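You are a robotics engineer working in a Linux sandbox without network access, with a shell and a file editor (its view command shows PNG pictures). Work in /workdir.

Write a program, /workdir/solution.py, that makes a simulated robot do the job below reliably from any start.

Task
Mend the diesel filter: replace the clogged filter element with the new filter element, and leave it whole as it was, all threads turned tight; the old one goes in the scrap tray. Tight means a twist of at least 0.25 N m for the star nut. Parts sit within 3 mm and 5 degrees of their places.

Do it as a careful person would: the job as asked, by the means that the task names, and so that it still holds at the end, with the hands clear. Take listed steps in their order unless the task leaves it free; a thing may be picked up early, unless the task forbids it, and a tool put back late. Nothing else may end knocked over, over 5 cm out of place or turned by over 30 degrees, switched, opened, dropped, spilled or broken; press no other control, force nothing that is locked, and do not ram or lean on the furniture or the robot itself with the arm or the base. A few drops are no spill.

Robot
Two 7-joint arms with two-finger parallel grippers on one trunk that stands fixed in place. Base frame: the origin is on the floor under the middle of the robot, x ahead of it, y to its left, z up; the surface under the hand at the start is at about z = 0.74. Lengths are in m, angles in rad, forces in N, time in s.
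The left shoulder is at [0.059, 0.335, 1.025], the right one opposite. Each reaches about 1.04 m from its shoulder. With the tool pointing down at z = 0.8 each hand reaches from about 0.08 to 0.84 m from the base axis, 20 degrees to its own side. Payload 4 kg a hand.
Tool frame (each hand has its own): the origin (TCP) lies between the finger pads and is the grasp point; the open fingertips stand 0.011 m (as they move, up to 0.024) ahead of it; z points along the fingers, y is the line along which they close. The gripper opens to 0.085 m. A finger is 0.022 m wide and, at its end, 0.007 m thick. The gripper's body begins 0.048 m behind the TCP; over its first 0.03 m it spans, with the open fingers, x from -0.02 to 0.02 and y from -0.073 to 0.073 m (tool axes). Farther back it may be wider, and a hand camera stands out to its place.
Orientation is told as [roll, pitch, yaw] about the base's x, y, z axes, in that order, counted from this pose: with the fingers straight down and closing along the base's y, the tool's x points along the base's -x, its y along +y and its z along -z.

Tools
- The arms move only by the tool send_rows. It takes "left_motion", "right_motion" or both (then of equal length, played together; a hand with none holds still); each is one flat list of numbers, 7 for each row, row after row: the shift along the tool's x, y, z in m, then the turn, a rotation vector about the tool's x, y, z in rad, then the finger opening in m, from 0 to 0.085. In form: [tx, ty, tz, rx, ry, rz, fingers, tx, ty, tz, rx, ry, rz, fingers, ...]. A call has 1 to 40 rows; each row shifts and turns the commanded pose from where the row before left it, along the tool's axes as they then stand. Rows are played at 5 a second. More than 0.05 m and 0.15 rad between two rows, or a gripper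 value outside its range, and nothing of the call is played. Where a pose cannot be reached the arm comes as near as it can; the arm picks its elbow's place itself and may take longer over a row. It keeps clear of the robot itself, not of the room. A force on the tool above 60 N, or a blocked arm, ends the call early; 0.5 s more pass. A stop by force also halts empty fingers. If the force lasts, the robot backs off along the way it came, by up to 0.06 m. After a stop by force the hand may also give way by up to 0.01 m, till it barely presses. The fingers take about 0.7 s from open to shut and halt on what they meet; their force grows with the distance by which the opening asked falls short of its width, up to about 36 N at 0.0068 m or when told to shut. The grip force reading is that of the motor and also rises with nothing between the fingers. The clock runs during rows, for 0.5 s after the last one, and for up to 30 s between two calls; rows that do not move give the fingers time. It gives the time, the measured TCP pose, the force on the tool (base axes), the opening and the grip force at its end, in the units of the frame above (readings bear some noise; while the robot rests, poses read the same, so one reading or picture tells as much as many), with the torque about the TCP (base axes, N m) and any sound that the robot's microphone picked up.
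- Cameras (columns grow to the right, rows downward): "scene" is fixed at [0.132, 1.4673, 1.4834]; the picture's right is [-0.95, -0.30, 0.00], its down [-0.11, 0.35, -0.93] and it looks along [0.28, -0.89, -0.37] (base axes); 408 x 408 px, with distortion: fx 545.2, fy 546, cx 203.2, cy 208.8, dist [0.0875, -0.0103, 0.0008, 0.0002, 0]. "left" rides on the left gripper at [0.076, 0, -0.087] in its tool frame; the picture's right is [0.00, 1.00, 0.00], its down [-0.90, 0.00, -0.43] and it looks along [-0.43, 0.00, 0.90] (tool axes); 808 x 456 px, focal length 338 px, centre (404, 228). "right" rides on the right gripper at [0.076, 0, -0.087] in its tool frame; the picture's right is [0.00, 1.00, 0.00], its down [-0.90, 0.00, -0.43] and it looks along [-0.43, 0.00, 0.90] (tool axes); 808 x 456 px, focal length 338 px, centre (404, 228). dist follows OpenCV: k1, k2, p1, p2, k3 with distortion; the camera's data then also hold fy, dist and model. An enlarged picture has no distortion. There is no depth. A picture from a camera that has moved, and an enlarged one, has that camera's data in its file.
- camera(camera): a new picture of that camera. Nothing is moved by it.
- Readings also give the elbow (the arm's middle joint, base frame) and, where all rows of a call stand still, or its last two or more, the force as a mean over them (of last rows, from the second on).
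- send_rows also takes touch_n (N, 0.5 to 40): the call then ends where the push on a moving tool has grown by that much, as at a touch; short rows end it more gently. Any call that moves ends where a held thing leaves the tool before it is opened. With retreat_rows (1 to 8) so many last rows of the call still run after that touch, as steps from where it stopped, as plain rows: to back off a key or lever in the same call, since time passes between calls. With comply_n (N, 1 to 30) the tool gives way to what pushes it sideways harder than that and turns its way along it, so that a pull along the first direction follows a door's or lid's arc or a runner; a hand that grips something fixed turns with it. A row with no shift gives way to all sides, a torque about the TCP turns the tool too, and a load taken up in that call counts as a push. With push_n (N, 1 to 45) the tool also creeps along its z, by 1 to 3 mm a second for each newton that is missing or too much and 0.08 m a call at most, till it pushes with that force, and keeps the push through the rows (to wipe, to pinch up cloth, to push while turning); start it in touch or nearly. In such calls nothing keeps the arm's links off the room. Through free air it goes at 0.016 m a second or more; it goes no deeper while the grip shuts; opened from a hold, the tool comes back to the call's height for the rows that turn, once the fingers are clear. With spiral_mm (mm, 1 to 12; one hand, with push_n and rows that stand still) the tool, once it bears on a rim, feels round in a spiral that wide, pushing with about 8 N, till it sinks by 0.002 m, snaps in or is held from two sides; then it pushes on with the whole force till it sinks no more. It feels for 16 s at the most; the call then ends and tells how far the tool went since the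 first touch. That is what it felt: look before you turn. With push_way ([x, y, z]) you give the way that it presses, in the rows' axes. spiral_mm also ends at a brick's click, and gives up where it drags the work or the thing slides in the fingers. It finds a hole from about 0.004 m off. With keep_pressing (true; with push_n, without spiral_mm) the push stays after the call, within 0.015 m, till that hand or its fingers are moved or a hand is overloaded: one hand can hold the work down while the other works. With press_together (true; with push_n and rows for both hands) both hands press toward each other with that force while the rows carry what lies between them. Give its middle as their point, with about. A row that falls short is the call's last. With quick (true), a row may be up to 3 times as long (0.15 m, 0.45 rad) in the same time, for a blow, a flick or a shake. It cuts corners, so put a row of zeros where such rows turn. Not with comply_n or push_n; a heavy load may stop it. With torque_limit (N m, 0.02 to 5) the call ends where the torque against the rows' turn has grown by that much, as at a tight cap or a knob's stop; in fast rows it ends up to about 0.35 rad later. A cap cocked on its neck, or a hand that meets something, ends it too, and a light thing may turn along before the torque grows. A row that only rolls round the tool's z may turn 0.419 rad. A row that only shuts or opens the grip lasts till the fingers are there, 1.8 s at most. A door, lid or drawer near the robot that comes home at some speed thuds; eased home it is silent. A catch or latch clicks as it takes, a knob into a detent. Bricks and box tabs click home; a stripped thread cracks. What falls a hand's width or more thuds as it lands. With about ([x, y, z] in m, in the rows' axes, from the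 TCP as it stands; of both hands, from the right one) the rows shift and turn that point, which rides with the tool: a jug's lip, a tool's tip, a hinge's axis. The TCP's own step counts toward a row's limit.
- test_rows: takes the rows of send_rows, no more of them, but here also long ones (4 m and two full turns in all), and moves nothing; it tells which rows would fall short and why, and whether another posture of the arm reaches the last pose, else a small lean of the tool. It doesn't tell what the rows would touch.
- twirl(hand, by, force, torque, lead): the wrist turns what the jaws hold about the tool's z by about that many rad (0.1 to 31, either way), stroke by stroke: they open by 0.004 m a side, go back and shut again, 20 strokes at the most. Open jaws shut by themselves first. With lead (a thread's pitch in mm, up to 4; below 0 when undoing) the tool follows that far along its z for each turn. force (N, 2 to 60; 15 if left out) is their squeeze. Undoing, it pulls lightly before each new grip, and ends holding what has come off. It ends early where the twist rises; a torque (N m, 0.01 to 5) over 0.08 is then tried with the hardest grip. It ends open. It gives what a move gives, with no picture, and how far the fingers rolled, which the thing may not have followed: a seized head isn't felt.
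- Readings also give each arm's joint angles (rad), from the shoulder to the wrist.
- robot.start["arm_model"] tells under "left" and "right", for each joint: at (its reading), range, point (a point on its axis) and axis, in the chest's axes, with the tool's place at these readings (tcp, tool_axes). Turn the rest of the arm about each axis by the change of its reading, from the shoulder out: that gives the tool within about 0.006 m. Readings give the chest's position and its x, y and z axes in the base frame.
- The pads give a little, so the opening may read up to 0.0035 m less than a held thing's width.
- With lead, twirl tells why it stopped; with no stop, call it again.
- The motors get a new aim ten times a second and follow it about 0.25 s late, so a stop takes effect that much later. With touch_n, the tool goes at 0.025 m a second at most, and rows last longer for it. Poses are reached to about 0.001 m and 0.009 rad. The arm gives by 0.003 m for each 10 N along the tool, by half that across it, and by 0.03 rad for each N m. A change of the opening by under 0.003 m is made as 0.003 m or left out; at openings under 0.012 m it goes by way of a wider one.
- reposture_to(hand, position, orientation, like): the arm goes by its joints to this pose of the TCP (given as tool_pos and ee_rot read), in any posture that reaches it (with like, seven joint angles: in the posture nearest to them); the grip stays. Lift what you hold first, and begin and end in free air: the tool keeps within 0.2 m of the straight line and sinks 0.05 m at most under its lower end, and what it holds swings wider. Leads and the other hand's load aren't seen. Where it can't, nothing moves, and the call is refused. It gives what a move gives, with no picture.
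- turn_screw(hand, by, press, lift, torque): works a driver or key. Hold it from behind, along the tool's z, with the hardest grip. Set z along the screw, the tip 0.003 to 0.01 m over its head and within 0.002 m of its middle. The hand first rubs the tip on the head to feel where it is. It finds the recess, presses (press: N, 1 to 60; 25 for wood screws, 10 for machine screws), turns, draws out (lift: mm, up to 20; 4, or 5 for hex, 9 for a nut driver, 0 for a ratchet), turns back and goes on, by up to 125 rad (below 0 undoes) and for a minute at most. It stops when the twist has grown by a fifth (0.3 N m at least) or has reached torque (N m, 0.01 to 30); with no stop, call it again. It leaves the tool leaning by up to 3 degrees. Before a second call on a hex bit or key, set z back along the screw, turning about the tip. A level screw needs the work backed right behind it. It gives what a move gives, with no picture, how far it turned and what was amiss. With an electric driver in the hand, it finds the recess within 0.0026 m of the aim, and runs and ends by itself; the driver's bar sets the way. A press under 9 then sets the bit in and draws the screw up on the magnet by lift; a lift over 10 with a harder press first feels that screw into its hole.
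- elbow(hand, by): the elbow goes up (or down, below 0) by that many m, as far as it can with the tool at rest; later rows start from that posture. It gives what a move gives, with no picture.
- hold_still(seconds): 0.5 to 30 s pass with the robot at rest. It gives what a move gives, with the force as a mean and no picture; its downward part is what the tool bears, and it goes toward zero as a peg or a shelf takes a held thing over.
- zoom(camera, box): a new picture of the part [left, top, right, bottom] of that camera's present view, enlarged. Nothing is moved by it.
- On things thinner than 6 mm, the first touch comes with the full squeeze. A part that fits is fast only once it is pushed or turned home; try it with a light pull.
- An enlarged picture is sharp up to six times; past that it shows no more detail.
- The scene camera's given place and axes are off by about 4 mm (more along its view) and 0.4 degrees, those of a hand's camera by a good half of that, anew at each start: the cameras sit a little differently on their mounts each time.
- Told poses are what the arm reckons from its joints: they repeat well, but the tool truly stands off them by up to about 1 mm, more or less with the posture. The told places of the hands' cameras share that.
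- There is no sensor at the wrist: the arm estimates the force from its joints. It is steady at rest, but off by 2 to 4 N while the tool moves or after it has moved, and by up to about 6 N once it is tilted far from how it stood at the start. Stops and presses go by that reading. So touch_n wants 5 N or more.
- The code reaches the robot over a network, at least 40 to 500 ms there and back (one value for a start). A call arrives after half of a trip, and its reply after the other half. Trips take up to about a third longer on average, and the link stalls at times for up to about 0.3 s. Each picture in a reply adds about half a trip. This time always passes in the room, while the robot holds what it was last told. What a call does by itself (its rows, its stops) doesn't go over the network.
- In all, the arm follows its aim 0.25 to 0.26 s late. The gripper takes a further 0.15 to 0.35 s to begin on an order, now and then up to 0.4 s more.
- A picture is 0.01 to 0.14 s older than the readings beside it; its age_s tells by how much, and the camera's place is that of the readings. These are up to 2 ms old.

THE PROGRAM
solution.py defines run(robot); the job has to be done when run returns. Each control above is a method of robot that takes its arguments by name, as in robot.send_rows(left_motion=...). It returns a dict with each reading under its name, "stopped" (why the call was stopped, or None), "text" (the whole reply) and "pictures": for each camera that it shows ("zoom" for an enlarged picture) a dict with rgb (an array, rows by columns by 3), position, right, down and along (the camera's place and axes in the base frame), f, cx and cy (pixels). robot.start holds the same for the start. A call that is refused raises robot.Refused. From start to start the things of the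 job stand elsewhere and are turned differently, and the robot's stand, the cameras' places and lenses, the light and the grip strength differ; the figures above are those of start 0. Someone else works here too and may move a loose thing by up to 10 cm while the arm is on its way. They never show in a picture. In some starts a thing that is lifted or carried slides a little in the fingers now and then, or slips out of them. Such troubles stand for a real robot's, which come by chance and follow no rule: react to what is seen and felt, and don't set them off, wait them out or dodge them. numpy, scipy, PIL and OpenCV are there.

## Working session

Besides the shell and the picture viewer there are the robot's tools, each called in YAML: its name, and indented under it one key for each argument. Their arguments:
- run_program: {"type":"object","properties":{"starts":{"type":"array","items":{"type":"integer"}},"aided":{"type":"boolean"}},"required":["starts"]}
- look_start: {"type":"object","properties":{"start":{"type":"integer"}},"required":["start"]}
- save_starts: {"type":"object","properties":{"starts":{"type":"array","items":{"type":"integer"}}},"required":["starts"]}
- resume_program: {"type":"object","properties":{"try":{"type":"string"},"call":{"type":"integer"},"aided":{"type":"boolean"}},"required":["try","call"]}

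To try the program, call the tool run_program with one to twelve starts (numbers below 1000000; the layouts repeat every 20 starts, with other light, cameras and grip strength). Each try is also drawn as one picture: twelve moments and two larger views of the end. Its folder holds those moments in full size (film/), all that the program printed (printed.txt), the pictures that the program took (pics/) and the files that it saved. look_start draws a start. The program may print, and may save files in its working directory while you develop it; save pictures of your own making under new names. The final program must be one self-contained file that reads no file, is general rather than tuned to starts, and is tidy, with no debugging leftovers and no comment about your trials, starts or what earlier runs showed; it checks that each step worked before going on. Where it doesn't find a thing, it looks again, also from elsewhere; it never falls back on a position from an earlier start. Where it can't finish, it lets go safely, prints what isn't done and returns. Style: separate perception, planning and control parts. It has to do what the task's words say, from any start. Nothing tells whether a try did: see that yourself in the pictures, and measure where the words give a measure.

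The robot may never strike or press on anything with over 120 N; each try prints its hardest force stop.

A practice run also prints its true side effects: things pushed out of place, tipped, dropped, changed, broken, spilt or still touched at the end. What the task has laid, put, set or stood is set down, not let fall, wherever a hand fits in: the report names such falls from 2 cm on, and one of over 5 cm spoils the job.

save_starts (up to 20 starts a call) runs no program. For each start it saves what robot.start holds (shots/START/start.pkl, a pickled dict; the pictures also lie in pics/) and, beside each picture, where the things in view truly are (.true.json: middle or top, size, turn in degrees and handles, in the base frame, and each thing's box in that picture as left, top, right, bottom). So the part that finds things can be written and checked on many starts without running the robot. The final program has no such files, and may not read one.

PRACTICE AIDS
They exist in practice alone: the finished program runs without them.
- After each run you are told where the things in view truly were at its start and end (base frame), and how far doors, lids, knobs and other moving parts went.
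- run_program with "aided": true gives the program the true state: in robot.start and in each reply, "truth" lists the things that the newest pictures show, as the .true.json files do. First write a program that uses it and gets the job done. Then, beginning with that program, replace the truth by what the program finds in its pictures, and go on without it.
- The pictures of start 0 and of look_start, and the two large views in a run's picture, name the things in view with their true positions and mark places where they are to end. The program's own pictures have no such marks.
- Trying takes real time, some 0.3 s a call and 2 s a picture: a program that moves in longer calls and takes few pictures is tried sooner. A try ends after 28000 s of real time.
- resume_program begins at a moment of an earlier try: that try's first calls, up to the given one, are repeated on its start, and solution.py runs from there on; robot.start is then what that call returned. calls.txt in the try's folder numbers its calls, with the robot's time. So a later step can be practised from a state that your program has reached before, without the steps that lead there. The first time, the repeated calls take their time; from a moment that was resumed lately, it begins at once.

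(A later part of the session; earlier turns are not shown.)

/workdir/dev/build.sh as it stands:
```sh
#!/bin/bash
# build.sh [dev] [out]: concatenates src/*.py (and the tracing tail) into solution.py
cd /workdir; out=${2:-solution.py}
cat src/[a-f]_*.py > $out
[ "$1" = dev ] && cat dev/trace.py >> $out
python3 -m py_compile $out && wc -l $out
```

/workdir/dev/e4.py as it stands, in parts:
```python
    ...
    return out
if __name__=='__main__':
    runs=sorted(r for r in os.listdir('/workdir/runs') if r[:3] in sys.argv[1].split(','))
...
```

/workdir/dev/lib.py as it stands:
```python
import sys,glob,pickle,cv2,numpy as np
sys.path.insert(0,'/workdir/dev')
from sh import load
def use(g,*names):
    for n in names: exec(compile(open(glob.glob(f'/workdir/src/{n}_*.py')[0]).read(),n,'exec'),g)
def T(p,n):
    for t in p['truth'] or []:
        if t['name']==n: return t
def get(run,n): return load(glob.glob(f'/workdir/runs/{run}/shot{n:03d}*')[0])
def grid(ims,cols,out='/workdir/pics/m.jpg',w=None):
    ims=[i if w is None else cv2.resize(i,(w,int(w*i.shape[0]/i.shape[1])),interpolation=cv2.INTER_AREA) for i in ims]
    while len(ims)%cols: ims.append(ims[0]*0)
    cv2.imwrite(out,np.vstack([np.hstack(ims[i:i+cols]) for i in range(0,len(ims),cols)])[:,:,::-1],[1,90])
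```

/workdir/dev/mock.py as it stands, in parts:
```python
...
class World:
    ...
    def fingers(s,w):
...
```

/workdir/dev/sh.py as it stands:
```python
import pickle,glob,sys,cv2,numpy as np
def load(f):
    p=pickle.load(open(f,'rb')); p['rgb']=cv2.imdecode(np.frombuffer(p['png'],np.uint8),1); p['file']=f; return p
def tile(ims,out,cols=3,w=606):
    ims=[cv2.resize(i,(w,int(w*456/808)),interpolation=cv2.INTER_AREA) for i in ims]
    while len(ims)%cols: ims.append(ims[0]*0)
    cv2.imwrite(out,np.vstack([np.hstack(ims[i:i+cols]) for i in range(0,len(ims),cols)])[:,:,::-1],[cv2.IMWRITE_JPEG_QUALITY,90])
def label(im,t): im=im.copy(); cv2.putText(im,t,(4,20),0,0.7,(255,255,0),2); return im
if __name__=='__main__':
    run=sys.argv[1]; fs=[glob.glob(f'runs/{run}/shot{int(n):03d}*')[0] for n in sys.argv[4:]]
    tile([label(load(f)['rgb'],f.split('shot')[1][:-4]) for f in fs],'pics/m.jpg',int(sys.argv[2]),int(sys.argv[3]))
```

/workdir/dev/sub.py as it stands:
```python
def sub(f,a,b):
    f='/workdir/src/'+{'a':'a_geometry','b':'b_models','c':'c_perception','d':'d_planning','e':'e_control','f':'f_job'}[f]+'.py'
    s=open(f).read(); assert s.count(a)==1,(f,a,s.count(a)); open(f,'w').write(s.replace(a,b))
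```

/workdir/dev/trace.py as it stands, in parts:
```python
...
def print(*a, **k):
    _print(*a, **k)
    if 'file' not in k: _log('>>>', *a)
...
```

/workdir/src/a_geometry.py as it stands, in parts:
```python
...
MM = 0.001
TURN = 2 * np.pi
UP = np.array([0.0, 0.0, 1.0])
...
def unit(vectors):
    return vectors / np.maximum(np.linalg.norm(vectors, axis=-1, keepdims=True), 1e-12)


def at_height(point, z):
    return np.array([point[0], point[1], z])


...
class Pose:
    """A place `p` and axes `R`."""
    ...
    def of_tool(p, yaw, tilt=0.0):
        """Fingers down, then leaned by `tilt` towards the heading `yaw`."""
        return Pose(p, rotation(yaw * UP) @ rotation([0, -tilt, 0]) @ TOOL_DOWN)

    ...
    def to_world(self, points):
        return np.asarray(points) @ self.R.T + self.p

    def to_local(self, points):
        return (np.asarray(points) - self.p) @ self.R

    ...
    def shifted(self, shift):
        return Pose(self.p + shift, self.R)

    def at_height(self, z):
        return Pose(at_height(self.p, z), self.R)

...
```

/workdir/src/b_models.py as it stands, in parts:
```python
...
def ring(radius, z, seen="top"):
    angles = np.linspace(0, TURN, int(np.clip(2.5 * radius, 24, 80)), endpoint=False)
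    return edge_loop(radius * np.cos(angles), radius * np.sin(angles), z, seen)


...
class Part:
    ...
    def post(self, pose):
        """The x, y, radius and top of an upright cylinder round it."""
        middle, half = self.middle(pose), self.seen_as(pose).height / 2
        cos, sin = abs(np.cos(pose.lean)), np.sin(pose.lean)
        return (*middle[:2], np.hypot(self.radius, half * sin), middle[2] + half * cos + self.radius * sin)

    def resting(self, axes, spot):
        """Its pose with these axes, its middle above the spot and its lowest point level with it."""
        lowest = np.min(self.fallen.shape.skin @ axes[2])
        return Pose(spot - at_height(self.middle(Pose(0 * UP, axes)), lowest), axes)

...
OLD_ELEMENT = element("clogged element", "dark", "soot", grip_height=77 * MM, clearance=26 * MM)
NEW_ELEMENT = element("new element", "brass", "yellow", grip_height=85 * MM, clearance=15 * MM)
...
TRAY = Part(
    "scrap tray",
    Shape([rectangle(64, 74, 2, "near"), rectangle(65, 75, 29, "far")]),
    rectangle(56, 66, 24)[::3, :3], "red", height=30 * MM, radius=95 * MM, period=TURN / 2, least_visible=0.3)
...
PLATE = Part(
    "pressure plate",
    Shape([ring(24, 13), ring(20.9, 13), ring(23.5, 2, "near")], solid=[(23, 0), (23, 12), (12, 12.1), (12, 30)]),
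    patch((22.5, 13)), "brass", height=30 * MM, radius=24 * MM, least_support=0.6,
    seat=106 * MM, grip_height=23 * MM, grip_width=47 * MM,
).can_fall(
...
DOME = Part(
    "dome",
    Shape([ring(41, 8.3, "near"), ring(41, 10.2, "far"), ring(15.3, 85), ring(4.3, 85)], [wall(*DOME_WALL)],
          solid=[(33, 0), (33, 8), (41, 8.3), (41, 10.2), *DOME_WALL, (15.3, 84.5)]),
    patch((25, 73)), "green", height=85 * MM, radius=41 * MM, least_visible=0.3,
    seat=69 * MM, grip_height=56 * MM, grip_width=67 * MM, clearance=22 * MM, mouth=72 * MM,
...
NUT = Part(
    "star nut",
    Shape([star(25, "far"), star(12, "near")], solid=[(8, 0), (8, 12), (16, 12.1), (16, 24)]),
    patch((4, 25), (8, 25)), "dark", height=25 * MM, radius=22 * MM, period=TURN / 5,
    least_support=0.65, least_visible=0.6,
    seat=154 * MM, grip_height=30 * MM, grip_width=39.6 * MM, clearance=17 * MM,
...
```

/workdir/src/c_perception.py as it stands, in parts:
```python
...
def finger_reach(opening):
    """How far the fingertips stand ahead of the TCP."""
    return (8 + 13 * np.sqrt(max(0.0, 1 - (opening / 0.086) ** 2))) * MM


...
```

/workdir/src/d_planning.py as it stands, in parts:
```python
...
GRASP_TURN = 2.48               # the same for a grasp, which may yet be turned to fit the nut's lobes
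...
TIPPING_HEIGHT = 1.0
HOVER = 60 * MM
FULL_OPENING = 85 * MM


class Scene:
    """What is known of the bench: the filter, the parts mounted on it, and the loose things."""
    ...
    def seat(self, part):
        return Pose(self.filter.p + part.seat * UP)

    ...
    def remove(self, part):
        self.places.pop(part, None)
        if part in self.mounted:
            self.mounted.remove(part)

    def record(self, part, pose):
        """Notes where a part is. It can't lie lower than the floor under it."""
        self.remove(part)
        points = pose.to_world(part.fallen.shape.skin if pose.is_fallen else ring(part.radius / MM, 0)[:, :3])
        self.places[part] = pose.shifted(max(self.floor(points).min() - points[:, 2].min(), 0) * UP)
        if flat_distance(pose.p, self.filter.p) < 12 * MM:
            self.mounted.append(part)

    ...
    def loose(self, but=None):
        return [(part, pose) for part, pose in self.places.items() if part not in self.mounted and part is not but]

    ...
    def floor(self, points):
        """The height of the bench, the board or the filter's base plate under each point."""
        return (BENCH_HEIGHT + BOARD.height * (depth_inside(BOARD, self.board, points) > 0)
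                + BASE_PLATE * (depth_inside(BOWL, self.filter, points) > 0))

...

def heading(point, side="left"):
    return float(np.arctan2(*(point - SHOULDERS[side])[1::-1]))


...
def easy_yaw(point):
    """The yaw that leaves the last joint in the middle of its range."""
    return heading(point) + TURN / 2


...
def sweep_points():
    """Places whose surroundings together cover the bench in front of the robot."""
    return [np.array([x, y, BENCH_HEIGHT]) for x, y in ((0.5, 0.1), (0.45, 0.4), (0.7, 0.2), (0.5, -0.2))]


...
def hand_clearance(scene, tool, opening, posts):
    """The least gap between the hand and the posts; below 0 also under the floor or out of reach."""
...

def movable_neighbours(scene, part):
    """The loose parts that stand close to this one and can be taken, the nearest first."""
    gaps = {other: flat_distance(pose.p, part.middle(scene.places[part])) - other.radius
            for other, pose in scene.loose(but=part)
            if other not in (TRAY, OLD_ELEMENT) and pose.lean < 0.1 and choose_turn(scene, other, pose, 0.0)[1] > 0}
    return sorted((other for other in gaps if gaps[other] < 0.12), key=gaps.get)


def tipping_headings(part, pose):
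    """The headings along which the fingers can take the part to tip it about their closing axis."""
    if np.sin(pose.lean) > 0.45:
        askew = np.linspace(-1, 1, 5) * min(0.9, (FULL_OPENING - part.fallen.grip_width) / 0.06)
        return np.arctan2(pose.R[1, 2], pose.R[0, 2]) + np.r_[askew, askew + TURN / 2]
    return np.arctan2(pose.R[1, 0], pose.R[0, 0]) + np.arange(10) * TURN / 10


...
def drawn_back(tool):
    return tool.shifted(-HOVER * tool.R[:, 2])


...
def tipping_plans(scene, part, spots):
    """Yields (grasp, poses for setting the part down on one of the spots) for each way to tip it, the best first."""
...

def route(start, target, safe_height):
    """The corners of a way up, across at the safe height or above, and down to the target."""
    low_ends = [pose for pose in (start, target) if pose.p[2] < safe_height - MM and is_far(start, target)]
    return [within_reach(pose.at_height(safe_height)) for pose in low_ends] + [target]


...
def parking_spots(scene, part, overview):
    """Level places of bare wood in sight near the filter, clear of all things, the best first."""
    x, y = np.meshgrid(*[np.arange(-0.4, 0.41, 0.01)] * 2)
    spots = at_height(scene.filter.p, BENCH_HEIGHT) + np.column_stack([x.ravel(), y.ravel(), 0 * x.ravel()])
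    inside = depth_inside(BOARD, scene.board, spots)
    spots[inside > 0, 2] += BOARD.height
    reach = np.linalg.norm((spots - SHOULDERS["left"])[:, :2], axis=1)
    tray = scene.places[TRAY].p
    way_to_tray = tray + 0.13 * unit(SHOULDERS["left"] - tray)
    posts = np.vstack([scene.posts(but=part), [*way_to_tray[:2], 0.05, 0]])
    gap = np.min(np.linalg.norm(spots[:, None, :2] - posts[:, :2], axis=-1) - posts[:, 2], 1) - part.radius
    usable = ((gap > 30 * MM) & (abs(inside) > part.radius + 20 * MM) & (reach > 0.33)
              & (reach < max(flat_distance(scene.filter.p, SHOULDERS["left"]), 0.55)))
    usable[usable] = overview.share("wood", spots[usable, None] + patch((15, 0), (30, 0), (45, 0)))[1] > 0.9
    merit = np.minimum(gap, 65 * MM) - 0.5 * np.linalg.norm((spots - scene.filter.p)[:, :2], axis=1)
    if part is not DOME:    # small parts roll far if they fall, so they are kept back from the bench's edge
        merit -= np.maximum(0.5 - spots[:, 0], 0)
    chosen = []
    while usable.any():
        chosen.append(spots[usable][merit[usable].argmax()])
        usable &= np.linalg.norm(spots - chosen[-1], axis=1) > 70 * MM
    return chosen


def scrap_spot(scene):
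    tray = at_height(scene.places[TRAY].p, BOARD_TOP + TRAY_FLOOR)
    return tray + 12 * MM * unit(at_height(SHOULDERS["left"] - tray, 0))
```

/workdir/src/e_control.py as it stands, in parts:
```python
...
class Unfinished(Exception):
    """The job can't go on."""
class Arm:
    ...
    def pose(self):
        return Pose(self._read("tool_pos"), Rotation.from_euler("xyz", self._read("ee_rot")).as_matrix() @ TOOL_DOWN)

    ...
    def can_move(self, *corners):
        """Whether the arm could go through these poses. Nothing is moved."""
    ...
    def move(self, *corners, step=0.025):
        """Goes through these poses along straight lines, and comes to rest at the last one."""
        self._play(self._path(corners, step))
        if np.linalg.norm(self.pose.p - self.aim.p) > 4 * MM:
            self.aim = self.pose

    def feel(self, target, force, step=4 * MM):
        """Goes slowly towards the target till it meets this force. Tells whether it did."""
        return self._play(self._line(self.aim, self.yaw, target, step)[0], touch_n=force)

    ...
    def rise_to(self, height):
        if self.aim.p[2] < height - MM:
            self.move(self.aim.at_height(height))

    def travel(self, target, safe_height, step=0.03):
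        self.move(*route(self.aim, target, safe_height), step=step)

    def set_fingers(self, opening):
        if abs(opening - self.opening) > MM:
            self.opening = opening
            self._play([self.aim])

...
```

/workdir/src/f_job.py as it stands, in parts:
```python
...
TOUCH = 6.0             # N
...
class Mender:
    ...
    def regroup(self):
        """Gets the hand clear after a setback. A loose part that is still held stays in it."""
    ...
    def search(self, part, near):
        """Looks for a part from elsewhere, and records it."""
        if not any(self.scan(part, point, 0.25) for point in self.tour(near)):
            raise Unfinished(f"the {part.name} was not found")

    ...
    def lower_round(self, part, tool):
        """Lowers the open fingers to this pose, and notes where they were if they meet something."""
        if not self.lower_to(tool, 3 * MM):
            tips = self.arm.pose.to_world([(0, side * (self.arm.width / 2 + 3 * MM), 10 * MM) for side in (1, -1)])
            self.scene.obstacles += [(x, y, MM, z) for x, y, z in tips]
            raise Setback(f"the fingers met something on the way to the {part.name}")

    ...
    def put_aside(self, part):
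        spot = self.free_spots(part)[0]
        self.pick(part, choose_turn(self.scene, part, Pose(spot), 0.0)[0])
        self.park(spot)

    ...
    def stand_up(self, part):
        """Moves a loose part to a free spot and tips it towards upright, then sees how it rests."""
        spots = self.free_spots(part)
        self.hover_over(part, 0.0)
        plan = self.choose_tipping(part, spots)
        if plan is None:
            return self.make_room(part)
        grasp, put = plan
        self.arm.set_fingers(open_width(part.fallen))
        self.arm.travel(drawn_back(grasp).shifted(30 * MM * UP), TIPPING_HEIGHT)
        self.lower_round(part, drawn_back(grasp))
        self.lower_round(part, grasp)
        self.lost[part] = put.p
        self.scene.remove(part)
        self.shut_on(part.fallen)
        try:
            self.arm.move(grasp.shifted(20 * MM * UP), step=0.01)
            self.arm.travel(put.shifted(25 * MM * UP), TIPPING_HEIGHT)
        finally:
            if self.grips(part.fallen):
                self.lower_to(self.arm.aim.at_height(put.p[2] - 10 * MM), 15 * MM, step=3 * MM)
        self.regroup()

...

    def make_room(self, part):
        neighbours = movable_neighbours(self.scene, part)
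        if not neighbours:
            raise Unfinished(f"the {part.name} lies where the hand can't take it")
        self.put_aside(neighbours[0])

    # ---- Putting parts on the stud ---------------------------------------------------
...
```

View /workdir/pics/m.jpg

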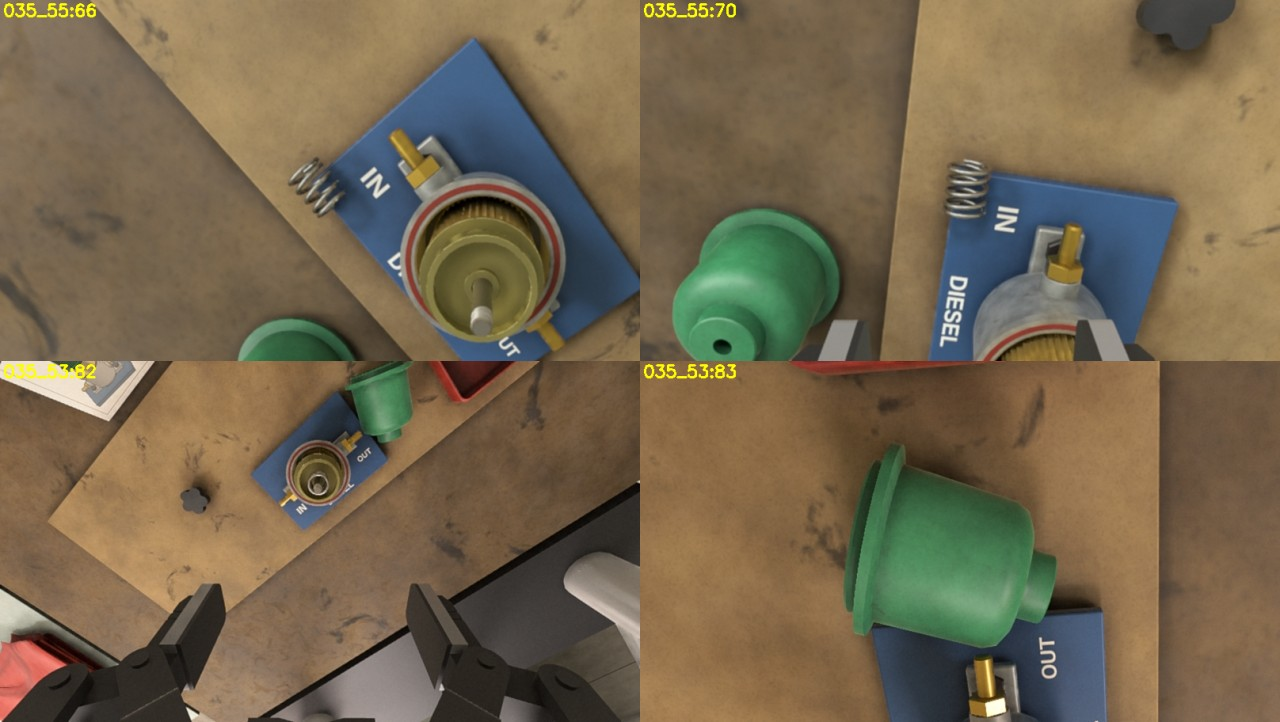

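```bash
cd /workdir; cat > dev/drops.py <<'EOF'
# where dropped parts came to rest, relative to the filter
import re,glob,sys
for f in sorted(glob.glob('/workdir/runs/0*/log.txt')):
    run=f.split('/')[-2]
    if int(run[:3])<int(sys.argv[1]): continue
    L=open(f).read().split('\n'); T={}; held=None; F=None; pend=None
    done='mended' if any('is mended' in l for l in L) else next((l[13:52] for l in L if l.startswith('>>> Stopped')),'?')
    last=None; inj=False
    for l in L:
        m=re.match(r' +T (\D+) (-?\d\S*) (\S+) (\S+) (\S+) (\S+)$',l)
        if m:
            v=[float(x) for x in m.groups()[1:]]
            if m[1]=='dome' and F is None: F=v
            if pend and m[1]==pend[0]: print(run.replace('start',''),pend[1],pend[0].split()[0][:5],'from %+.2f %+.2f %.2f'%(pend[2][0]-F[0],pend[2][1]-F[1],pend[2][2]),'to %+.3f %+.3f %.3f tilt %d yaw %d'%(v[0]-F[0],v[1]-F[1],v[2],v[4],v[3]),done); pend=None
        m=re.match(r' +locate (\D+) [\d.]+s',l)
        if m and m[1] not in ('filter bowl','scrap tray','board'): last=m[1]
        m=re.search(r' p (\S+) (\S+) (\S+) r',l)
        if m: p=[float(x) for x in m.groups()]
        if l.startswith('INJECT'): inj=True
        if 'slipped out' in l and l.startswith('>>>'):
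            pend=(last,'inj' if inj else 'NAT',p); inj=False
    if pend: print(run.replace('start',''),pend[1],pend[0],'unseen',done)
EOF
python3 dev/drops.py 23 | grep -v "^033" | grep -vE " (press|star|sprin)"
```

```text
023_35 NAT dome from +0.05 +0.20 1.01 to +0.064 +0.247 0.789 tilt 97 yaw -5 mended
027_47 NAT new from -0.00 +0.00 0.97 to +0.000 +0.000 0.778 tilt 0 yaw -109 mended
028_62 NAT clogg from -0.00 -0.05 1.01 to +0.001 -0.026 0.778 tilt 0 yaw -134 mended
028_65 NAT new from -0.03 +0.07 1.01 to -0.045 +0.126 0.752 tilt 0 yaw -171 mended
030_40 inj clogg from -0.01 -0.22 1.02 to -0.005 -0.138 0.752 tilt 0 yaw -102 the clogged element isn't between the f
030_41 inj clogg from -0.01 -0.26 0.92 to -0.012 -0.224 0.756 tilt 0 yaw -104 mended
030_43 inj new from -0.04 +0.12 1.02 to -0.083 +0.249 0.752 tilt 0 yaw -79 mended
030_45 inj dome from +0.05 +0.20 0.95 to +0.052 +0.200 0.752 tilt 0 yaw -67 mended
030_77 NAT new from -0.06 +0.27 0.98 to -0.114 +0.183 0.773 tilt 83 yaw 35 the new element lies where the hand can
031_40 inj clogg from -0.01 -0.22 1.02 to +0.085 -0.121 0.780 tilt 90 yaw 67 mended
031_46 inj new from -0.04 +0.28 1.02 to -0.059 +0.272 0.752 tilt 0 yaw -123 the dome lies where the hand can't take
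031_46 NAT dome from -0.09 -0.00 1.03 to -0.294 -0.156 0.782 tilt 180 yaw 8 the dome lies where the hand can't take
031_47 inj dome from -0.10 +0.08 1.02 to -0.213 +0.157 0.777 tilt 97 yaw -119 mended
031_77 NAT dome from -0.16 -0.00 0.86 to -0.161 +0.000 0.740 tilt 0 yaw -101 mended
032_46 inj new from -0.04 +0.28 1.02 to -0.048 +0.276 0.752 tilt 0 yaw -124 mended
032_50 inj dome from -0.12 +0.00 1.03 to -0.161 +0.001 0.740 tilt 0 yaw -101 mended
032_51 inj dome from +0.05 +0.18 0.91 to +0.049 +0.247 0.752 tilt 0 yaw -74 mended
032_52 inj dome from -0.03 +0.03 1.02 to -0.313 +0.073 0.777 tilt 97 yaw -85 mended
032_53 inj dome from -0.16 +0.00 1.02 to -0.107 -0.024 0.781 tilt 122 yaw -87 the dome was not found. Not done: fit t
032_56 inj new from +0.00 +0.00 1.02 to -0.189 +0.069 0.767 tilt 90 yaw -99 mended
032_59 inj clogg from -0.01 -0.15 1.02 to +0.240 -0.140 0.777 tilt 90 yaw -180 the clogged element lies where the hand
035_53 NAT new from +0.03 +0.14 1.01 to +0.095 +0.105 0.780 tilt 90 yaw 86 the dome lies where the hand can't take
035_53 inj dome from -0.08 +0.00 0.99 to +0.006 -0.116 0.788 tilt 97 yaw 82 the dome lies where the hand can't take
035_59 inj clogg from -0.01 -0.26 0.99 to +0.008 -0.255 0.784 tilt 90 yaw -178 mended
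035_60 inj dome from -0.16 +0.00 0.89 to -0.396 -0.375 0.758 tilt 47 yaw -98 the dome was not found. Not done: take 
035_61 inj dome from +0.00 +0.00 1.00 to -0.340 -0.018 0.776 tilt 95 yaw -32 the dome was not found. Not done: fit t
035_62 NAT clogg from -0.00 -0.00 0.97 to +0.000 +0.000 0.778 tilt 0 yaw -89 mended
035_65 inj new from -0.03 +0.07 1.01 to -0.083 +0.244 0.780 tilt 90 yaw -170 mended
035_67 inj dome from -0.16 +0.13 0.86 to +0.007 +0.278 0.789 tilt 97 yaw -34 mended
```

```bash
cd /workdir/dev; cat t10.py | head -40; sed -n 1,135p mock.py | cut -c1-220
```

```text
from lib import *
use(globals(),'a','b','c','d')
for P,l,s in ((DOME,180,0),(DOME,97,0),(NEW_ELEMENT,90,0),(PLATE,180,0),(NUT,46,0),(NUT,180,0),(SPRING,90,0)):
    sc=Scene(Pose([.585,.07,.752])); sc.board=Pose([.655,.07,.74]); sc.remove(P)
    pose=P.resting(Rotation.from_euler('zy',(s,l),degrees=True).as_matrix(),np.array([.38,.15,.74]))
    G=sorted([e for q in P.fallen.alike(pose) for e in tipping_grasps(sc,P,q)],key=lambda e:e[0])
    print(P.name,l,len(G),[(round(c,2),round(float(np.pi-g.lean),2),round(float(e),2),(-h.p@h.R*1e3).round().tolist()) for c,g,h,e in G[:40:13]])
# kinematic mock with a fake Finder (real one on the start picture). usage: mock.py [slip=p] [mover=p] [seed=n] starts...
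import pickle,json,glob,sys,os,numpy as np,time
_S=f'/tmp/sol{os.getpid()}.py'; os.system(f'/workdir/dev/build.sh dev {_S} >/dev/null')
exec(compile(open(_S).read(),_S,'exec')); os.remove(_S)
_SAVE=False
OPT={k:float(v) for k,v in (a.split('=') for a in sys.argv[1:] if '=' in a)}
PARTS={p.name:p for p in (BOARD,TRAY,BOWL,OLD_ELEMENT,NEW_ELEMENT,PLATE,DOME,NUT,SPRING)}
class FLAT: floor=staticmethod(lambda p:0)
class World:
    class Refused(Exception): pass
    def __init__(s,n):
        s.rng=np.random.default_rng(n+1000*int(OPT.get('seed',0)))
        s.start=pickle.load(open(f'/workdir/shots/{n%20}/start.pkl','rb')); s.d=dict(s.start); s.d.pop('pictures')
        s.P={}
        for f in glob.glob(f'/workdir/shots/{n%20}/pics/*.true.json'):
            for t in json.load(open(f))['things']:
                if t['name'] in _NAMES:
                    P=PARTS[_NAMES[t['name']]]
                    s.P[P]=Pose.upright(np.array(t['top'])-[0,0,.004] if P is TRAY else at_height(t['centre'],t['foot_top_z'][0]),np.radians(t['yaw']+(90 if P in(BOWL,BOARD,TRAY) else 0)))
        f=at_height(s.P[DOME].p,.752); s.P[BOWL]=Pose(f); s.P[BOARD]=Pose(f+[.07,0,-.012])
        for P in (OLD_ELEMENT,PLATE,DOME,NUT): s.P[P]=Pose(f+P.seat*UP,s.P[P].R if P in s.P else np.eye(3))
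        s.tool={h:Pose(s.d[h+'_tool_pos'],Rotation.from_euler('xyz',s.d[h+'_ee_rot']).as_matrix()@TOOL_DOWN) for h in('left','right')}
        s.j7={h:s.d[h+'_joint angles'][-1] for h in s.tool}; s.w=.085; s.asked=.085; s.held=None; s.thread=-0.3; s.t=0; s.engaged=True
        p=s.start['pictures']['left']; s.cam=s.tool['left'].inverse()@Pose(p['position'],np.column_stack([p[k] for k in('right','down','along')]))
        s.warn=set(); s.moved=False; s.maxD=0; s.minD=9
    def on_stud(s,P): return flat_distance(s.P[P].p,s.P[BOWL].p)<(1.4*MM if P is s.held else 3*MM) and s.P[P].p[2]+P.mouth<s.P[BOWL].p[2]+.165
    def floor(s,P,pose):
        f=s.P[BOWL].p; d=flat_distance(pose.p,f)
        if d<1.4*MM or (d<4*MM and pose.p[2]+P.mouth<f[2]+.162): return f[2]+P.seat+(NUT_TRAVEL if P is NUT else 0)
        if d<P.radius: return f[2]+.165-P.mouth
        if np.all(abs(s.P[TRAY].to_local(pose.p)[:2])<[.06,.07]): return .756
        return .752 if np.all(abs(s.P[BOARD].to_local(pose.p)[:2])<[.16,.4]) else .74
    def drop(s,why):
        P=s.held; s.held=None; pose=s.P[P]
        if P is NUT and s.engaged: return
        z=s.floor(P,pose)
        if pose.p[2]-z>.02: s.warn.add(f'{why} {P.name} fell {pose.p[2]-z:.3f}')
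        s.P[P]=Pose.upright(at_height(s.P[BOWL].p if flat_distance(pose.p,s.P[BOWL].p)<4*MM else pose.p,z),pose.yaw)
    def fingers(s,w):
        T=s.tool['left']; s.asked=w
        if s.held and w>s.held.grip_width: s.drop('released')
        if not s.held:
            s.w=w
            for P in (NUT,DOME,PLATE,OLD_ELEMENT,NEW_ELEMENT):
                if w<P.grip_width and np.linalg.norm(s.P[P].p+P.grip_height*UP-T.p)<.008:
                    s.held=P; s.w=P.grip_width; s.inh=T.inverse()@s.P[P]; s.z0=T.p[2]
                    if not s.on_stud(P): s.inh=pose_in_hand(P,s.P[P],T)
                    s.slip=s.rng.uniform(.003,.03) if s.rng.random()<OPT.get('slip',0) else 9
                    break
    def twist(s): return .12+(max(0,-s.thread)*1.4 if s.engaged and s.held is NUT else 0)
    def reply(s,stopped=None,text=''):
        d=dict(s.d,stopped=stopped,text=text or stopped or '',time=s.t,left_width=round(s.w,4),left_moment=[0,0,round(s.twist()+s.rng.normal(0,.1),2)])
        for h,T in s.tool.items():
            d[h+'_tool_pos']=list(T.p.round(4)); d[h+'_ee_rot']=list(Rotation.from_matrix(T.R@TOOL_DOWN).as_euler('xyz').round(3)); d[h+'_joint angles']=plain_posture(T.p,h)[:6]+[round(s.j7[h],3)]
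        return d
    def reposture_to(s,hand,position,orientation,like): s.tool[hand]=Pose.of_tool(position,orientation[2]); s.j7[hand]=like[-1]; return s.reply()
    def hold_still(s,seconds): s.t+=seconds; return s.reply()
    def send_rows(s,**k):
        h='left' if 'left_motion' in k else 'right'; sg=1 if h=='left' else -1
        m=np.reshape(k[h+'_motion'],(-1,7)); assert 1<=len(m)<=40; piv=np.array(k.get('about',[0,0,0.])); s.t+=.8; tw0=s.twist()
        if h=='left' and not s.moved and s.rng.random()<OPT.get('mover',0):
            c=[P for P in (NEW_ELEMENT,NUT,DOME,PLATE) if P is not s.held and flat_distance(s.P[P].p,s.P[BOWL].p)>.05]; P=c and c[s.rng.integers(len(c))]
            if c and s.tool[h].p[2]>.93:
                q=s.P[P].shifted(at_height(s.rng.uniform(-.07,.07,2),0))
                if flat_distance(q.p,s.P[BOWL].p)>.14 and all(flat_distance(q.p,s.P[o].p)>.09 for o in c if o is not P):
                    s.P[P]=Pose(at_height(q.p,s.floor(P,q)),q.R); s.moved=True; _log('*** moved',P.name,s.P[P].p)
        for r in m:
            assert np.linalg.norm(r[:3])<=.05 and (np.linalg.norm(r[3:6])<=.15 or (abs(r[5])<=.419 and not r[3:5].any() and np.linalg.norm(r[:3])<.0003)) and 0<=r[6]<=.085,r
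            s.t+=max(.2,np.linalg.norm(r[:3])/.025*('touch_n' in k),abs(r[5])/1.15)
            n=int(max(np.linalg.norm(r[:3])/.0005*('touch_n' in k),1))
            for _ in range(n):
                T0=s.tool[h]; T=T0@Pose(piv+r[:3]/n,rotation(r[3:6]/n))@Pose(-piv)
                dy=nearest_angle(T.yaw-T0.yaw,0); D=np.linalg.norm(T.p-.31*T.R[:,2]-SHOULDERS[h]); j=s.j7[h]+sg*(heading(T.p,h)-heading(T0.p,h)-dy)
                if h=='left': s.maxD=max(s.maxD,D); s.minD=min(s.minD,D)
                if D>.73 or D<.28 or abs(j)>max(3.07,abs(s.j7[h])+.02): s.warn.add(f'reach {_stack()} D={D:.3f} j7={j:.2f}'); return s.reply(text='out of reach')
                P=s.held if h=='left' else None; hit=False
                if P is NUT and s.engaged:
                    s.thread+=dy; z=s.P[BOWL].p[2]+NUT.seat+max(s.thread,0)*NUT_PITCH/TURN
                    s.P[P]=Pose.upright(at_height(s.P[BOWL].p,z),(T@s.inh).yaw); hit=abs((T@s.inh).p[2]-z)>1.7*MM
                    if s.thread>6*TURN: s.engaged=False
                    if s.twist()>1.3: s.warn.add('overtight')
                    if s.twist()-tw0>k.get('torque_limit',9): s.tool[h]=T; s.j7[h]=j; return s.reply('the torque grew by the amount asked')
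                elif P:
                    pose=T@s.inh; z=s.floor(P,s.P[P]); hit=pose.p[2]<z-.0005 and T.p[2]<T0.p[2]
                    if P is NUT and dy<0 and s.on_stud(P) and pose.p[2]<z+.0003: s.engaged=True; s.thread=6*TURN
                    if not hit: s.P[P]=pose
                    if flat_distance(pose.p,s.P[BOWL].p)>.005 and flat_distance(pose.p,s.P[BOWL].p)<P.radius+.004 and pose.p[2]<s.P[BOWL].p[2]+.16: s.warn.add(f'{P.name} hits stud {_stack()}')
                    if T.p[2]-s.z0>s.slip: s.drop('slip'); s.w=0; _log('*** slip'); s.tool[h]=T; s.j7[h]=j; return s.reply('the held thing left the tool')
                if h=='left':
                    for Q in (NEW_ELEMENT,OLD_ELEMENT,NUT,DOME,PLATE):
                        q=s.P[Q].p
                        if Q is not P and flat_distance(q,T.p)>.06 and hand_clearance(FLAT,T,s.w,np.array([[*q[:2],Q.radius,q[2]+Q.height]]))<0 and flat_distance(within_reach(T).p,T.p)<.012: s.warn.add(f'hand near {Q.nam
                if hit and 'touch_n' in k: return s.reply('the force on the tool changed by as much as was asked')
                s.tool[h]=T; s.j7[h]=j
            if h=='left' and r[6]!=s.asked: s.fingers(r[6]); s.t+=1
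        if 'spiral_mm' in k:
            sh=at_height(s.P[BOWL].p-s.P[s.held].p,-.003)
            if np.linalg.norm(sh[:2])<.004: s.tool[h]=s.tool[h].shifted(sh); s.P[s.held]=s.tool[h]@s.inh
        return s.reply()
    def camera(s,camera,box=None):
        c=s.tool['left']@s.cam; f,cx,cy=338,404,228; s.t+=.3
        if box: assert 0<=box[0]<box[2]<=808 and 0<=box[1]<box[3]<=456,box; k=808/(box[2]-box[0]); f,cx,cy=f*k,(cx-box[0])*k,(cy-box[1])*k
        return dict(s.reply(),pictures={'zoom' if box else camera:dict(rgb=np.zeros((456,808,3),np.uint8),position=c.p,right=c.R[:,0],down=c.R[:,1],along=c.R[:,2],f=f,cx=cx,cy=cy)})
    zoom=camera
def fake(v): return v.rgb[200,400].sum()==0
def vis(self,part,pose):
    pts=facing_edges(Body(part.shape,pose),self.view)[0]; return in_sight(pts,self.view,self.screens).mean()
_loc=Finder._candidates; _merit=Finder.merit; _share=Finder.share; _fit=fit
def cands(self,part,guess,radius,spread,count,floor=None):
    if not fake(self.view): yield from _loc(self,part,guess,radius,spread,count,floor); return
    if guess.is_fallen: return
    t=W.P[PARTS[part.name]]
    if flat_distance(t.p,guess.p)<radius+.002 and (floor or abs(t.p[2]-guess.p[2])<.007):
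        t=t.shifted(W.rng.normal(0,OPT.get('noise',.0004),3))
        yield Pose(t.p,rotation((nearest_angle(t.yaw,guess.yaw,part.period)-t.yaw)*UP)@t.R if part.period else guess.R)
def merit(self,part,pose):
    if not fake(self.view): return _merit(self,part,pose)
    v=vis(self,part,pose)
    if v<part.least_visible+.1: _log('      (visible',part.name,round(v,2),')')
    return v*(v>part.least_visible)
def share(self,colour,points):
    if not fake(self.view): return _share(self,colour,points)
    seen=_share(self,colour,points)[0]; return seen,seen*(colour in('wood','blue'))
def fit(bodies,views,*a,**k):
    if not fake(views[0]): _fit(bodies,views,*a,**k)
Finder._candidates=cands; Finder.merit=merit; Finder.share=share
_adapt=Palette.adapt; Palette.adapt=lambda s,v,b: None if fake(v) else _adapt(s,v,b)
Eye.calibrate=lambda s,*a: W.P[BOWL]
for n in [int(a) for a in sys.argv[1:] if '=' not in a]:
    os.makedirs(f'/tmp/m/{n}',exist_ok=True); os.chdir(f'/tmp/m/{n}'); W=World(n); t=time.time(); _print(n,end=' ')
    run(W); f=W.P[BOWL].p
    ok=all(np.linalg.norm(W.P[P].p-f-P.seat*UP)<.002 for P in (NEW_ELEMENT,PLATE,DOME,NUT)) and abs(W.P[OLD_ELEMENT].p[2]-.756)<1e-3
    _print(f'   ok={ok} twist={-W.thread*1.4:.2f} sim={W.t:.0f} calls={_N} cpu={time.time()-t:.0f} D={W.minD:.3f}..{W.maxD:.3f}',*W.warn)
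```

```bash
cd /workdir/dev; cat > t11.py <<'EOF'
# share of lying domes/elements for which a tipping plan exists
from lib import *
import sys,multiprocessing as mp
use(globals(),'a','b','c','d')
class Over:
    def share(s,c,p): return np.ones(len(p)),np.ones(len(p))
def overlaps(sc,P,pose):
    q=pose.to_world(P.fallen.shape.skin); l=sc.filter.to_local(q); t=sc.places[TRAY].to_local(q)
    if np.any(q[:,2]<sc.floor(q)-1.5*MM): return True
    if np.any((abs(l[:,0])<.012)&(abs(l[:,1])<.08)&(l[:,2]<.048)) or np.any(np.hypot(l[:,0],l[:,1])<.042): return True
    if np.any((abs(t[:,0])<.065)&(abs(t[:,1])<.075)&(t[:,2]<.03)): return True
    return any(np.any(np.hypot(*(q-o.p)[:,:2].T)<Q.radius) for Q,o in sc.loose(but=P) if Q is not TRAY)
def make(n):
    r=np.random.default_rng(n); P=(DOME,NEW_ELEMENT,OLD_ELEMENT)[n%3]; touching=n%2
    f=np.array([r.choice([.535,.535,.585,.635]),r.choice([-.08,.02,.02,.07,.12]),.752])
    sc=Scene(Pose(f)); sc.board=Pose(f+[.07,0,-.012]); sc.record(TRAY,Pose(f+[0,-.265,0])); sc.record(NEW_ELEMENT,Pose(f+[r.uniform(-.09,.01),r.uniform(.14,.29),0]))
    for Q in (NUT,DOME,PLATE): s=parking_spots(sc,Q,Over())[0]; sc.record(Q,Pose(s))
    if P is not OLD_ELEMENT: sc.record(OLD_ELEMENT,Pose(scrap_spot(sc)))
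    if P is DOME: sc.record(NEW_ELEMENT,sc.seat(NEW_ELEMENT)); sc.record(PLATE,sc.seat(PLATE))
    sc.remove(P); R=Rotation.from_euler('yz',(97 if P is DOME else 90,r.uniform(0,360)),degrees=True).as_matrix(); a=r.uniform(0,TURN); u=np.array([np.cos(a),np.sin(a),0])
    for d in np.arange(.08 if touching else r.uniform(.13,.28),.33,.002):
        s=f+d*u; pose=P.resting(R,at_height(s,sc.floor(s)))
        if not overlaps(sc,P,pose): break
    else: return None
    if s[0]>f[0]+.2: return None
    sc.record(P,pose); return sc,P,touching,s-f
def job(n):
    m=make(n)
    if not m: return None
    sc,P,touching,d=m; spots=parking_spots(sc,P,Over())
    k=sum(bool(puts) for g,puts in islice(tipping_plans(sc,P,spots),6))
    return P.name,touching,k,n,d.round(2)[:2].tolist(),sc.filter.p[:2].tolist(),int(np.degrees(np.arctan2(sc.places[P].R[1,2],sc.places[P].R[0,2])))
if __name__=='__main__':
    with mp.Pool(2) as pool: R=[r for r in pool.map(job,range(int(sys.argv[1])),2) if r]
    for name in ('dome','new element','clogged element'):
        for t in (0,1):
            X=[r for r in R if r[:2]==(name,t)]; print(name,'touching' if t else 'free',sum(r[2]>0 for r in X),'/',len(X),'no plan:',' '.join(f'{r[4]}{r[6]}'.replace(' ','') for r in X if not r[2])[:330])
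EOF
time python3 t11.py 240
```

```text
dome free 24 / 27 no plan: [0.11,-0.27]5 [-0.13,-0.29]107 [0.12,-0.2]-42
dome touching 30 / 40 no plan: [0.09,0.06]-150 [0.09,-0.04]-113 [0.02,0.11]-4 [0.02,-0.12]-161 [0.09,-0.01]104 [0.06,-0.12]97 [0.02,-0.12]28 [0.06,0.07]-62 [-0.08,-0.07]108 [0.02,0.11]-4
new element free 31 / 33 no plan: [0.11,-0.18]133 [0.1,-0.29]-101
new element touching 32 / 40 no plan: [0.08,0.04]94 [-0.09,0.0]82 [0.02,0.11]-5 [0.06,-0.05]75 [-0.22,0.04]-111 [-0.04,0.08]70 [-0.05,0.08]-123 [-0.06,-0.05]108
clogged element free 25 / 32 no plan: [0.1,-0.24]-103 [-0.13,-0.3]116 [-0.19,0.19]45 [0.1,-0.21]75 [0.08,-0.17]-47 [0.1,0.19]-76 [-0.19,0.14]-95
clogged element touching 31 / 40 no plan: [0.09,-0.03]82 [-0.09,0.3]-147 [-0.08,0.0]-95 [-0.21,0.05]-140 [-0.21,0.04]-134 [-0.08,0.02]-94 [0.04,-0.13]56 [-0.18,-0.03]-53 [0.11,-0.09]147
real	2m17.927s
user	3m50.792s
sys	0m0.262s
```

```bash
cd /workdir/dev; rm -rf old9; cp -r ../src old9; cat h1.py | cut -c1-200 | head -30; cut -c1-200 consts18.py; cat e16.py | cut -c1-220; cat > /tmp/ed.py <<'EOF'
from sub import sub
sub('d','''        """Notes where a part is. It can't lie lower than the floor under it."""
        self.remove(part)
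        points = pose.to_world(part.fallen.shape.skin if pose.is_fallen else ring(part.radius / MM, 0)[:, :3])
        self.places[part] = pose.shifted(max(self.floor(points).min() - points[:, 2].min(), 0) * UP)
''','''        """Notes where a part is. It can't reach into the floor under it."""
        self.remove(part)
        points = pose.to_world(part.fallen.shape.skin) if pose.is_fallen else pose.p[None]
        self.places[part] = pose.shifted(max(np.quantile(self.floor(points) - points[:, 2], 0.97), 0) * UP)
''')
s=open('../src/d_planning.py').read()
a=s.index('def movable_neighbours'); b=s.index('def tipping_headings')
s=s[:a]+s[b:]
s=s.replace('''def route(start, target, safe_height):''','''def open_ways(scene, part):
    """The level directions in which a loose part can be pushed, those that lead into the open first."""
    pose, angles = scene.places[part], np.arange(24) * TURN / 24
    ways = np.column_stack([np.cos(angles), np.sin(angles), 0 * angles])
    tracks = part.middle(pose) + np.linspace(0, SHOVE, 6)[:, None, None] * ways
    room, floors = room_about(tracks, scene.posts(but=part)), scene.floor(tracks)
    free = (room.min(0) > np.minimum(room[0], part.radius + 10 * MM) - 5 * MM) & (floors.max(0) <= floors[0])
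    from_middle = np.linalg.norm((tracks[-1] - sweep_points()[0])[:, :2], axis=1)
    merit = np.minimum(room[-1], 90 * MM) - 0.3 * from_middle + floors[-1] + 15 * MM * abs(ways @ pose.R[:, 2])
    return ways[free][np.argsort(-merit[free])]


def shoves(scene, part):
    """Yields tool poses (start, end) between which the shut fingers push a cornered part into the open."""
    pose, posts = scene.places[part], scene.posts(but=part)
    skin, middle = pose.to_world(part.fallen.shape.skin[::7]), part.middle(pose)
    for way in open_ways(scene, part):
        tip = middle - (np.max((middle - skin) @ way) + 22 * MM) * way
        tip[2] = max(scene.floor(tip), scene.floor(middle)) + 8 * MM
        for tilt, turn in product((0.0, 0.35, -0.35, 0.7, -0.7), np.linspace(-GRASP_TURN, GRASP_TURN, 11)):
            start = Pose.of_tool(tip, easy_yaw(tip) + turn, tilt) @ Pose(-finger_reach(0.0) * UP)
            tools = [drawn_back(start)] + [start.shifted(run * way) for run in np.linspace(0, SHOVE, 4)]
            if (min(hand_clearance(scene, tool, 0.0, posts) for tool in tools) > 2 * MM
                    and hand_clearance(scene, start, 0.0, np.insert(skin, 2, 0, axis=1)) > 5 * MM):
                yield start, tools[-1]


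def route(start, target, safe_height):''')
s=s.replace('''def heading(point, side="left"):''','''def room_about(points, posts):
    """How far each point is from the nearest post."""
    return np.min(np.linalg.norm(points[..., None, :2] - posts[:, :2], axis=-1) - posts[:, 2], -1)


def heading(point, side="left"):''')
s=s.replace('''    gap = np.min(np.linalg.norm(spots[:, None, :2] - posts[:, :2], axis=-1) - posts[:, 2], 1) - part.radius
''','''    gap = room_about(spots, posts) - part.radius
''')
s=s.replace('HOVER = 60 * MM\n','HOVER = 60 * MM\nSHOVE = 70 * MM\n')
open('../src/d_planning.py','w').write(s)
sub('f','''            return self.make_room(part)
''','''            return self.shove(part)
''')
sub('f','''    def make_room(self, part):
        neighbours = movable_neighbours(self.scene, part)
        if not neighbours:
            raise Unfinished(f"the {part.name} lies where the hand can't take it")
        self.put_aside(neighbours[0])
''','''    def shove(self, part):
        """Gently pushes a cornered part into the open with the shut fingers."""
        for start, end in islice(shoves(self.scene, part), 40):
            if self.arm.can_move(*route(self.arm.aim, drawn_back(start), TIPPING_HEIGHT), start, end):
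                break
        else:
            raise Unfinished(f"the {part.name} lies where the hand can't take it")
        self.arm.set_fingers(0.0)
        self.arm.travel(drawn_back(start).shifted(30 * MM * UP), TIPPING_HEIGHT)
        self.lower_round(part, drawn_back(start))
        self.lower_round(part, start)
        self.lost[part] = end.p
        self.scene.remove(part)
        self.arm.feel(end, TOUCH)
        self.arm.move(self.arm.aim.shifted(10 * MM * unit(start.p - end.p)))
        self.arm.move(drawn_back(self.arm.aim))
        self.arm.rise_to(self.safe_height)
        self.regroup()
''')
EOF
PYTHONPATH=. python3 /tmp/ed.py; cat > t12.py <<'EOF'
from t11 import *
import time
def job(n):
    m=make(n)
    if not m: return None
    sc,P,touching,d=m; log=''; t=0
    for i in range(4):
        spots=parking_spots(sc,P,Over())
        if any(puts for g,puts in islice(tipping_plans(sc,P,spots),6)): return P.name,i,True,n,d.round(2)[:2].tolist(),log,t
        t0=time.time(); s=next(shoves(sc,P),None); t=max(t,time.time()-t0)
        if s is None: break
        w=unit(s[1].p-s[0].p); q=sc.places[P]; mid=P.middle(q)+w*.058
        q=P.resting(q.R,at_height(mid,sc.floor(mid))); log+=f' {np.degrees(np.arctan2(w[1],w[0])):.0f}'+'!'*int(overlaps(sc,P,q)); sc.record(P,q)
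    return P.name,i,False,n,d.round(2)[:2].tolist(),log,t
if __name__=='__main__':
    with mp.Pool(2) as pool: R=[r for r in pool.map(job,range(int(sys.argv[1])),2) if r]
    print(len(R),'direct',sum(r[1]==0 and r[2] for r in R),'shoved',[sum(r[1]==k and r[2] for r in R) for k in (1,2,3)],'tmax',max(r[6] for r in R))
    for r in R:
        if not r[2] or '!' in r[5] or r[1]>1: print(*r[:6])
EOF
time python3 t12.py 240
```

```text
# ---- harness: resume in a drop experiment of start 18 and stand all parts up ----
def _run(robot):
    d = dict(robot.hold_still(seconds=.5)); d['pictures'] = robot.camera(camera='left')['pictures']; robot.start = d
    m = Mender(robot); m.eye.mount = np.array(MOUNT) * 1e-3; m.eye.palette.wood = np.array(WOOD)
    sc = m.scene = Scene(Pose([.585, .07, .752])); sc.board = Pose([.655, .07, .74]); sc.places[TRAY] = Pose([.585, -.195, .752])
    for P in (PLATE, DOME, NUT): sc.remove(P)
    m.arm.set_fingers(.085); m.arm.rise_to(1.0); m.sight_filter()
    for P, near in PARTS:
        try: m.search(P, np.array([*near, .75]))
        except Unfinished as e: print('X', e)
    for P, near in PARTS:
        try:
            if P in sc.places: m.attempt(lambda: m.approach(P, 0.0)); print('standing', P.name, sc.places[P].p.round(3))
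        except Unfinished as e: print('X', e)
MOUNT = [3.7, 0.4, -3.7, 2.0, -3.3, 9.2]
WOOD = [0.20999999344348907, -0.3709999918937683]
from e15 import *
# mounted spring
def j2(a):
    run,n,T=L[a]; p=get(run,n); sc,pal=scene_of(run,T,SPRING); F=Finder(mk(p,p['mount']),pal,sc.screens(but=SPRING)); c=middle(SPRING,T[SPRING]); o=f'{run[-2:]}:{n} tcp{p["tcp"][2]:.2f} z{c[2]:.3f}'
    for S in MODELS:
        P=replace(SPRING,shape=S,least_support=.2); g=sc.seat(SPRING).shifted([.001,-.001,0]); q=F.locate(P,g,.012)
        if q is None: o+=' | None'; continue
        a,b,_=support(Body(S,q),F.view,F.screens); o+=f' | {a/b:.2f} {flat_distance(q.p,c)*1e3:.1f} {(P.middle(q)-c)[2]*1e3:4.1f}'
    return o
MODELS=[SPRING.shape,Shape([ring(11,24,"far"),ring(11,24,"near"),ring(8.8,24,"near"),ring(11,1.5,'near')],[wall((11,2),(11,24))]),Shape([ring(11.2,24,"far"),ring(8.8,24,"near")],[wall((11,2),(11,24))])]
L=[]
for r in (76,79,54,57):
    run=f'032_start{r}'; S=states(run); X=[(run,n,s[2]) for n,s in S.items() if s[3] is SPRING and s[0]=='zoom' and 'glance' in s[1] and s[2][SPRING][2]>.86 and s[2][SPRING][2]<.885 and s[2][SPRING][4]>100]; L+=X[:5]
with mp.Pool(2) as pool: print('\n'.join(pool.map(j2,range(len(L)),1)))
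212 direct 173 shoved [18, 0, 0] tmax 1.2688329219818115
dome 0 False 0 [0.11, -0.27] 
dome 3 False 3 [0.09, 0.06]  -60 -60 -90 -90
new element 1 False 13 [0.08, 0.04]  -90
clogged element 0 False 26 [0.1, -0.24] 
new element 0 False 55 [-0.09, 0.0] 
new element 1 False 73 [0.02, 0.11]  0
dome 0 False 75 [0.09, -0.04] 
clogged element 0 False 107 [-0.08, 0.0] 
clogged element 0 False 122 [0.1, -0.21] 
dome 0 False 132 [0.12, -0.2] 
new element 0 False 136 [0.11, -0.18] 
new element 0 False 145 [0.06, -0.05] 
clogged element 0 False 149 [-0.08, 0.02] 
new element 1 False 157 [-0.04, 0.08]  -120!
dome 0 False 159 [0.09, -0.01] 
clogged element 1 False 167 [0.04, -0.13]  0
dome 1 False 171 [0.06, -0.12]  30
new element 0 False 184 [0.1, -0.29] 
dome 1 True 189 [0.06, 0.07]  -45!
dome 1 True 195 [-0.08, -0.07]  90!
new element 1 False 217 [-0.05, 0.08]  -120!
new element 1 False 229 [-0.06, -0.05]  105!
clogged element 0 False 239 [0.11, -0.09] 
real	2m18.548s
user	3m43.270s
sys	0m0.206s
```

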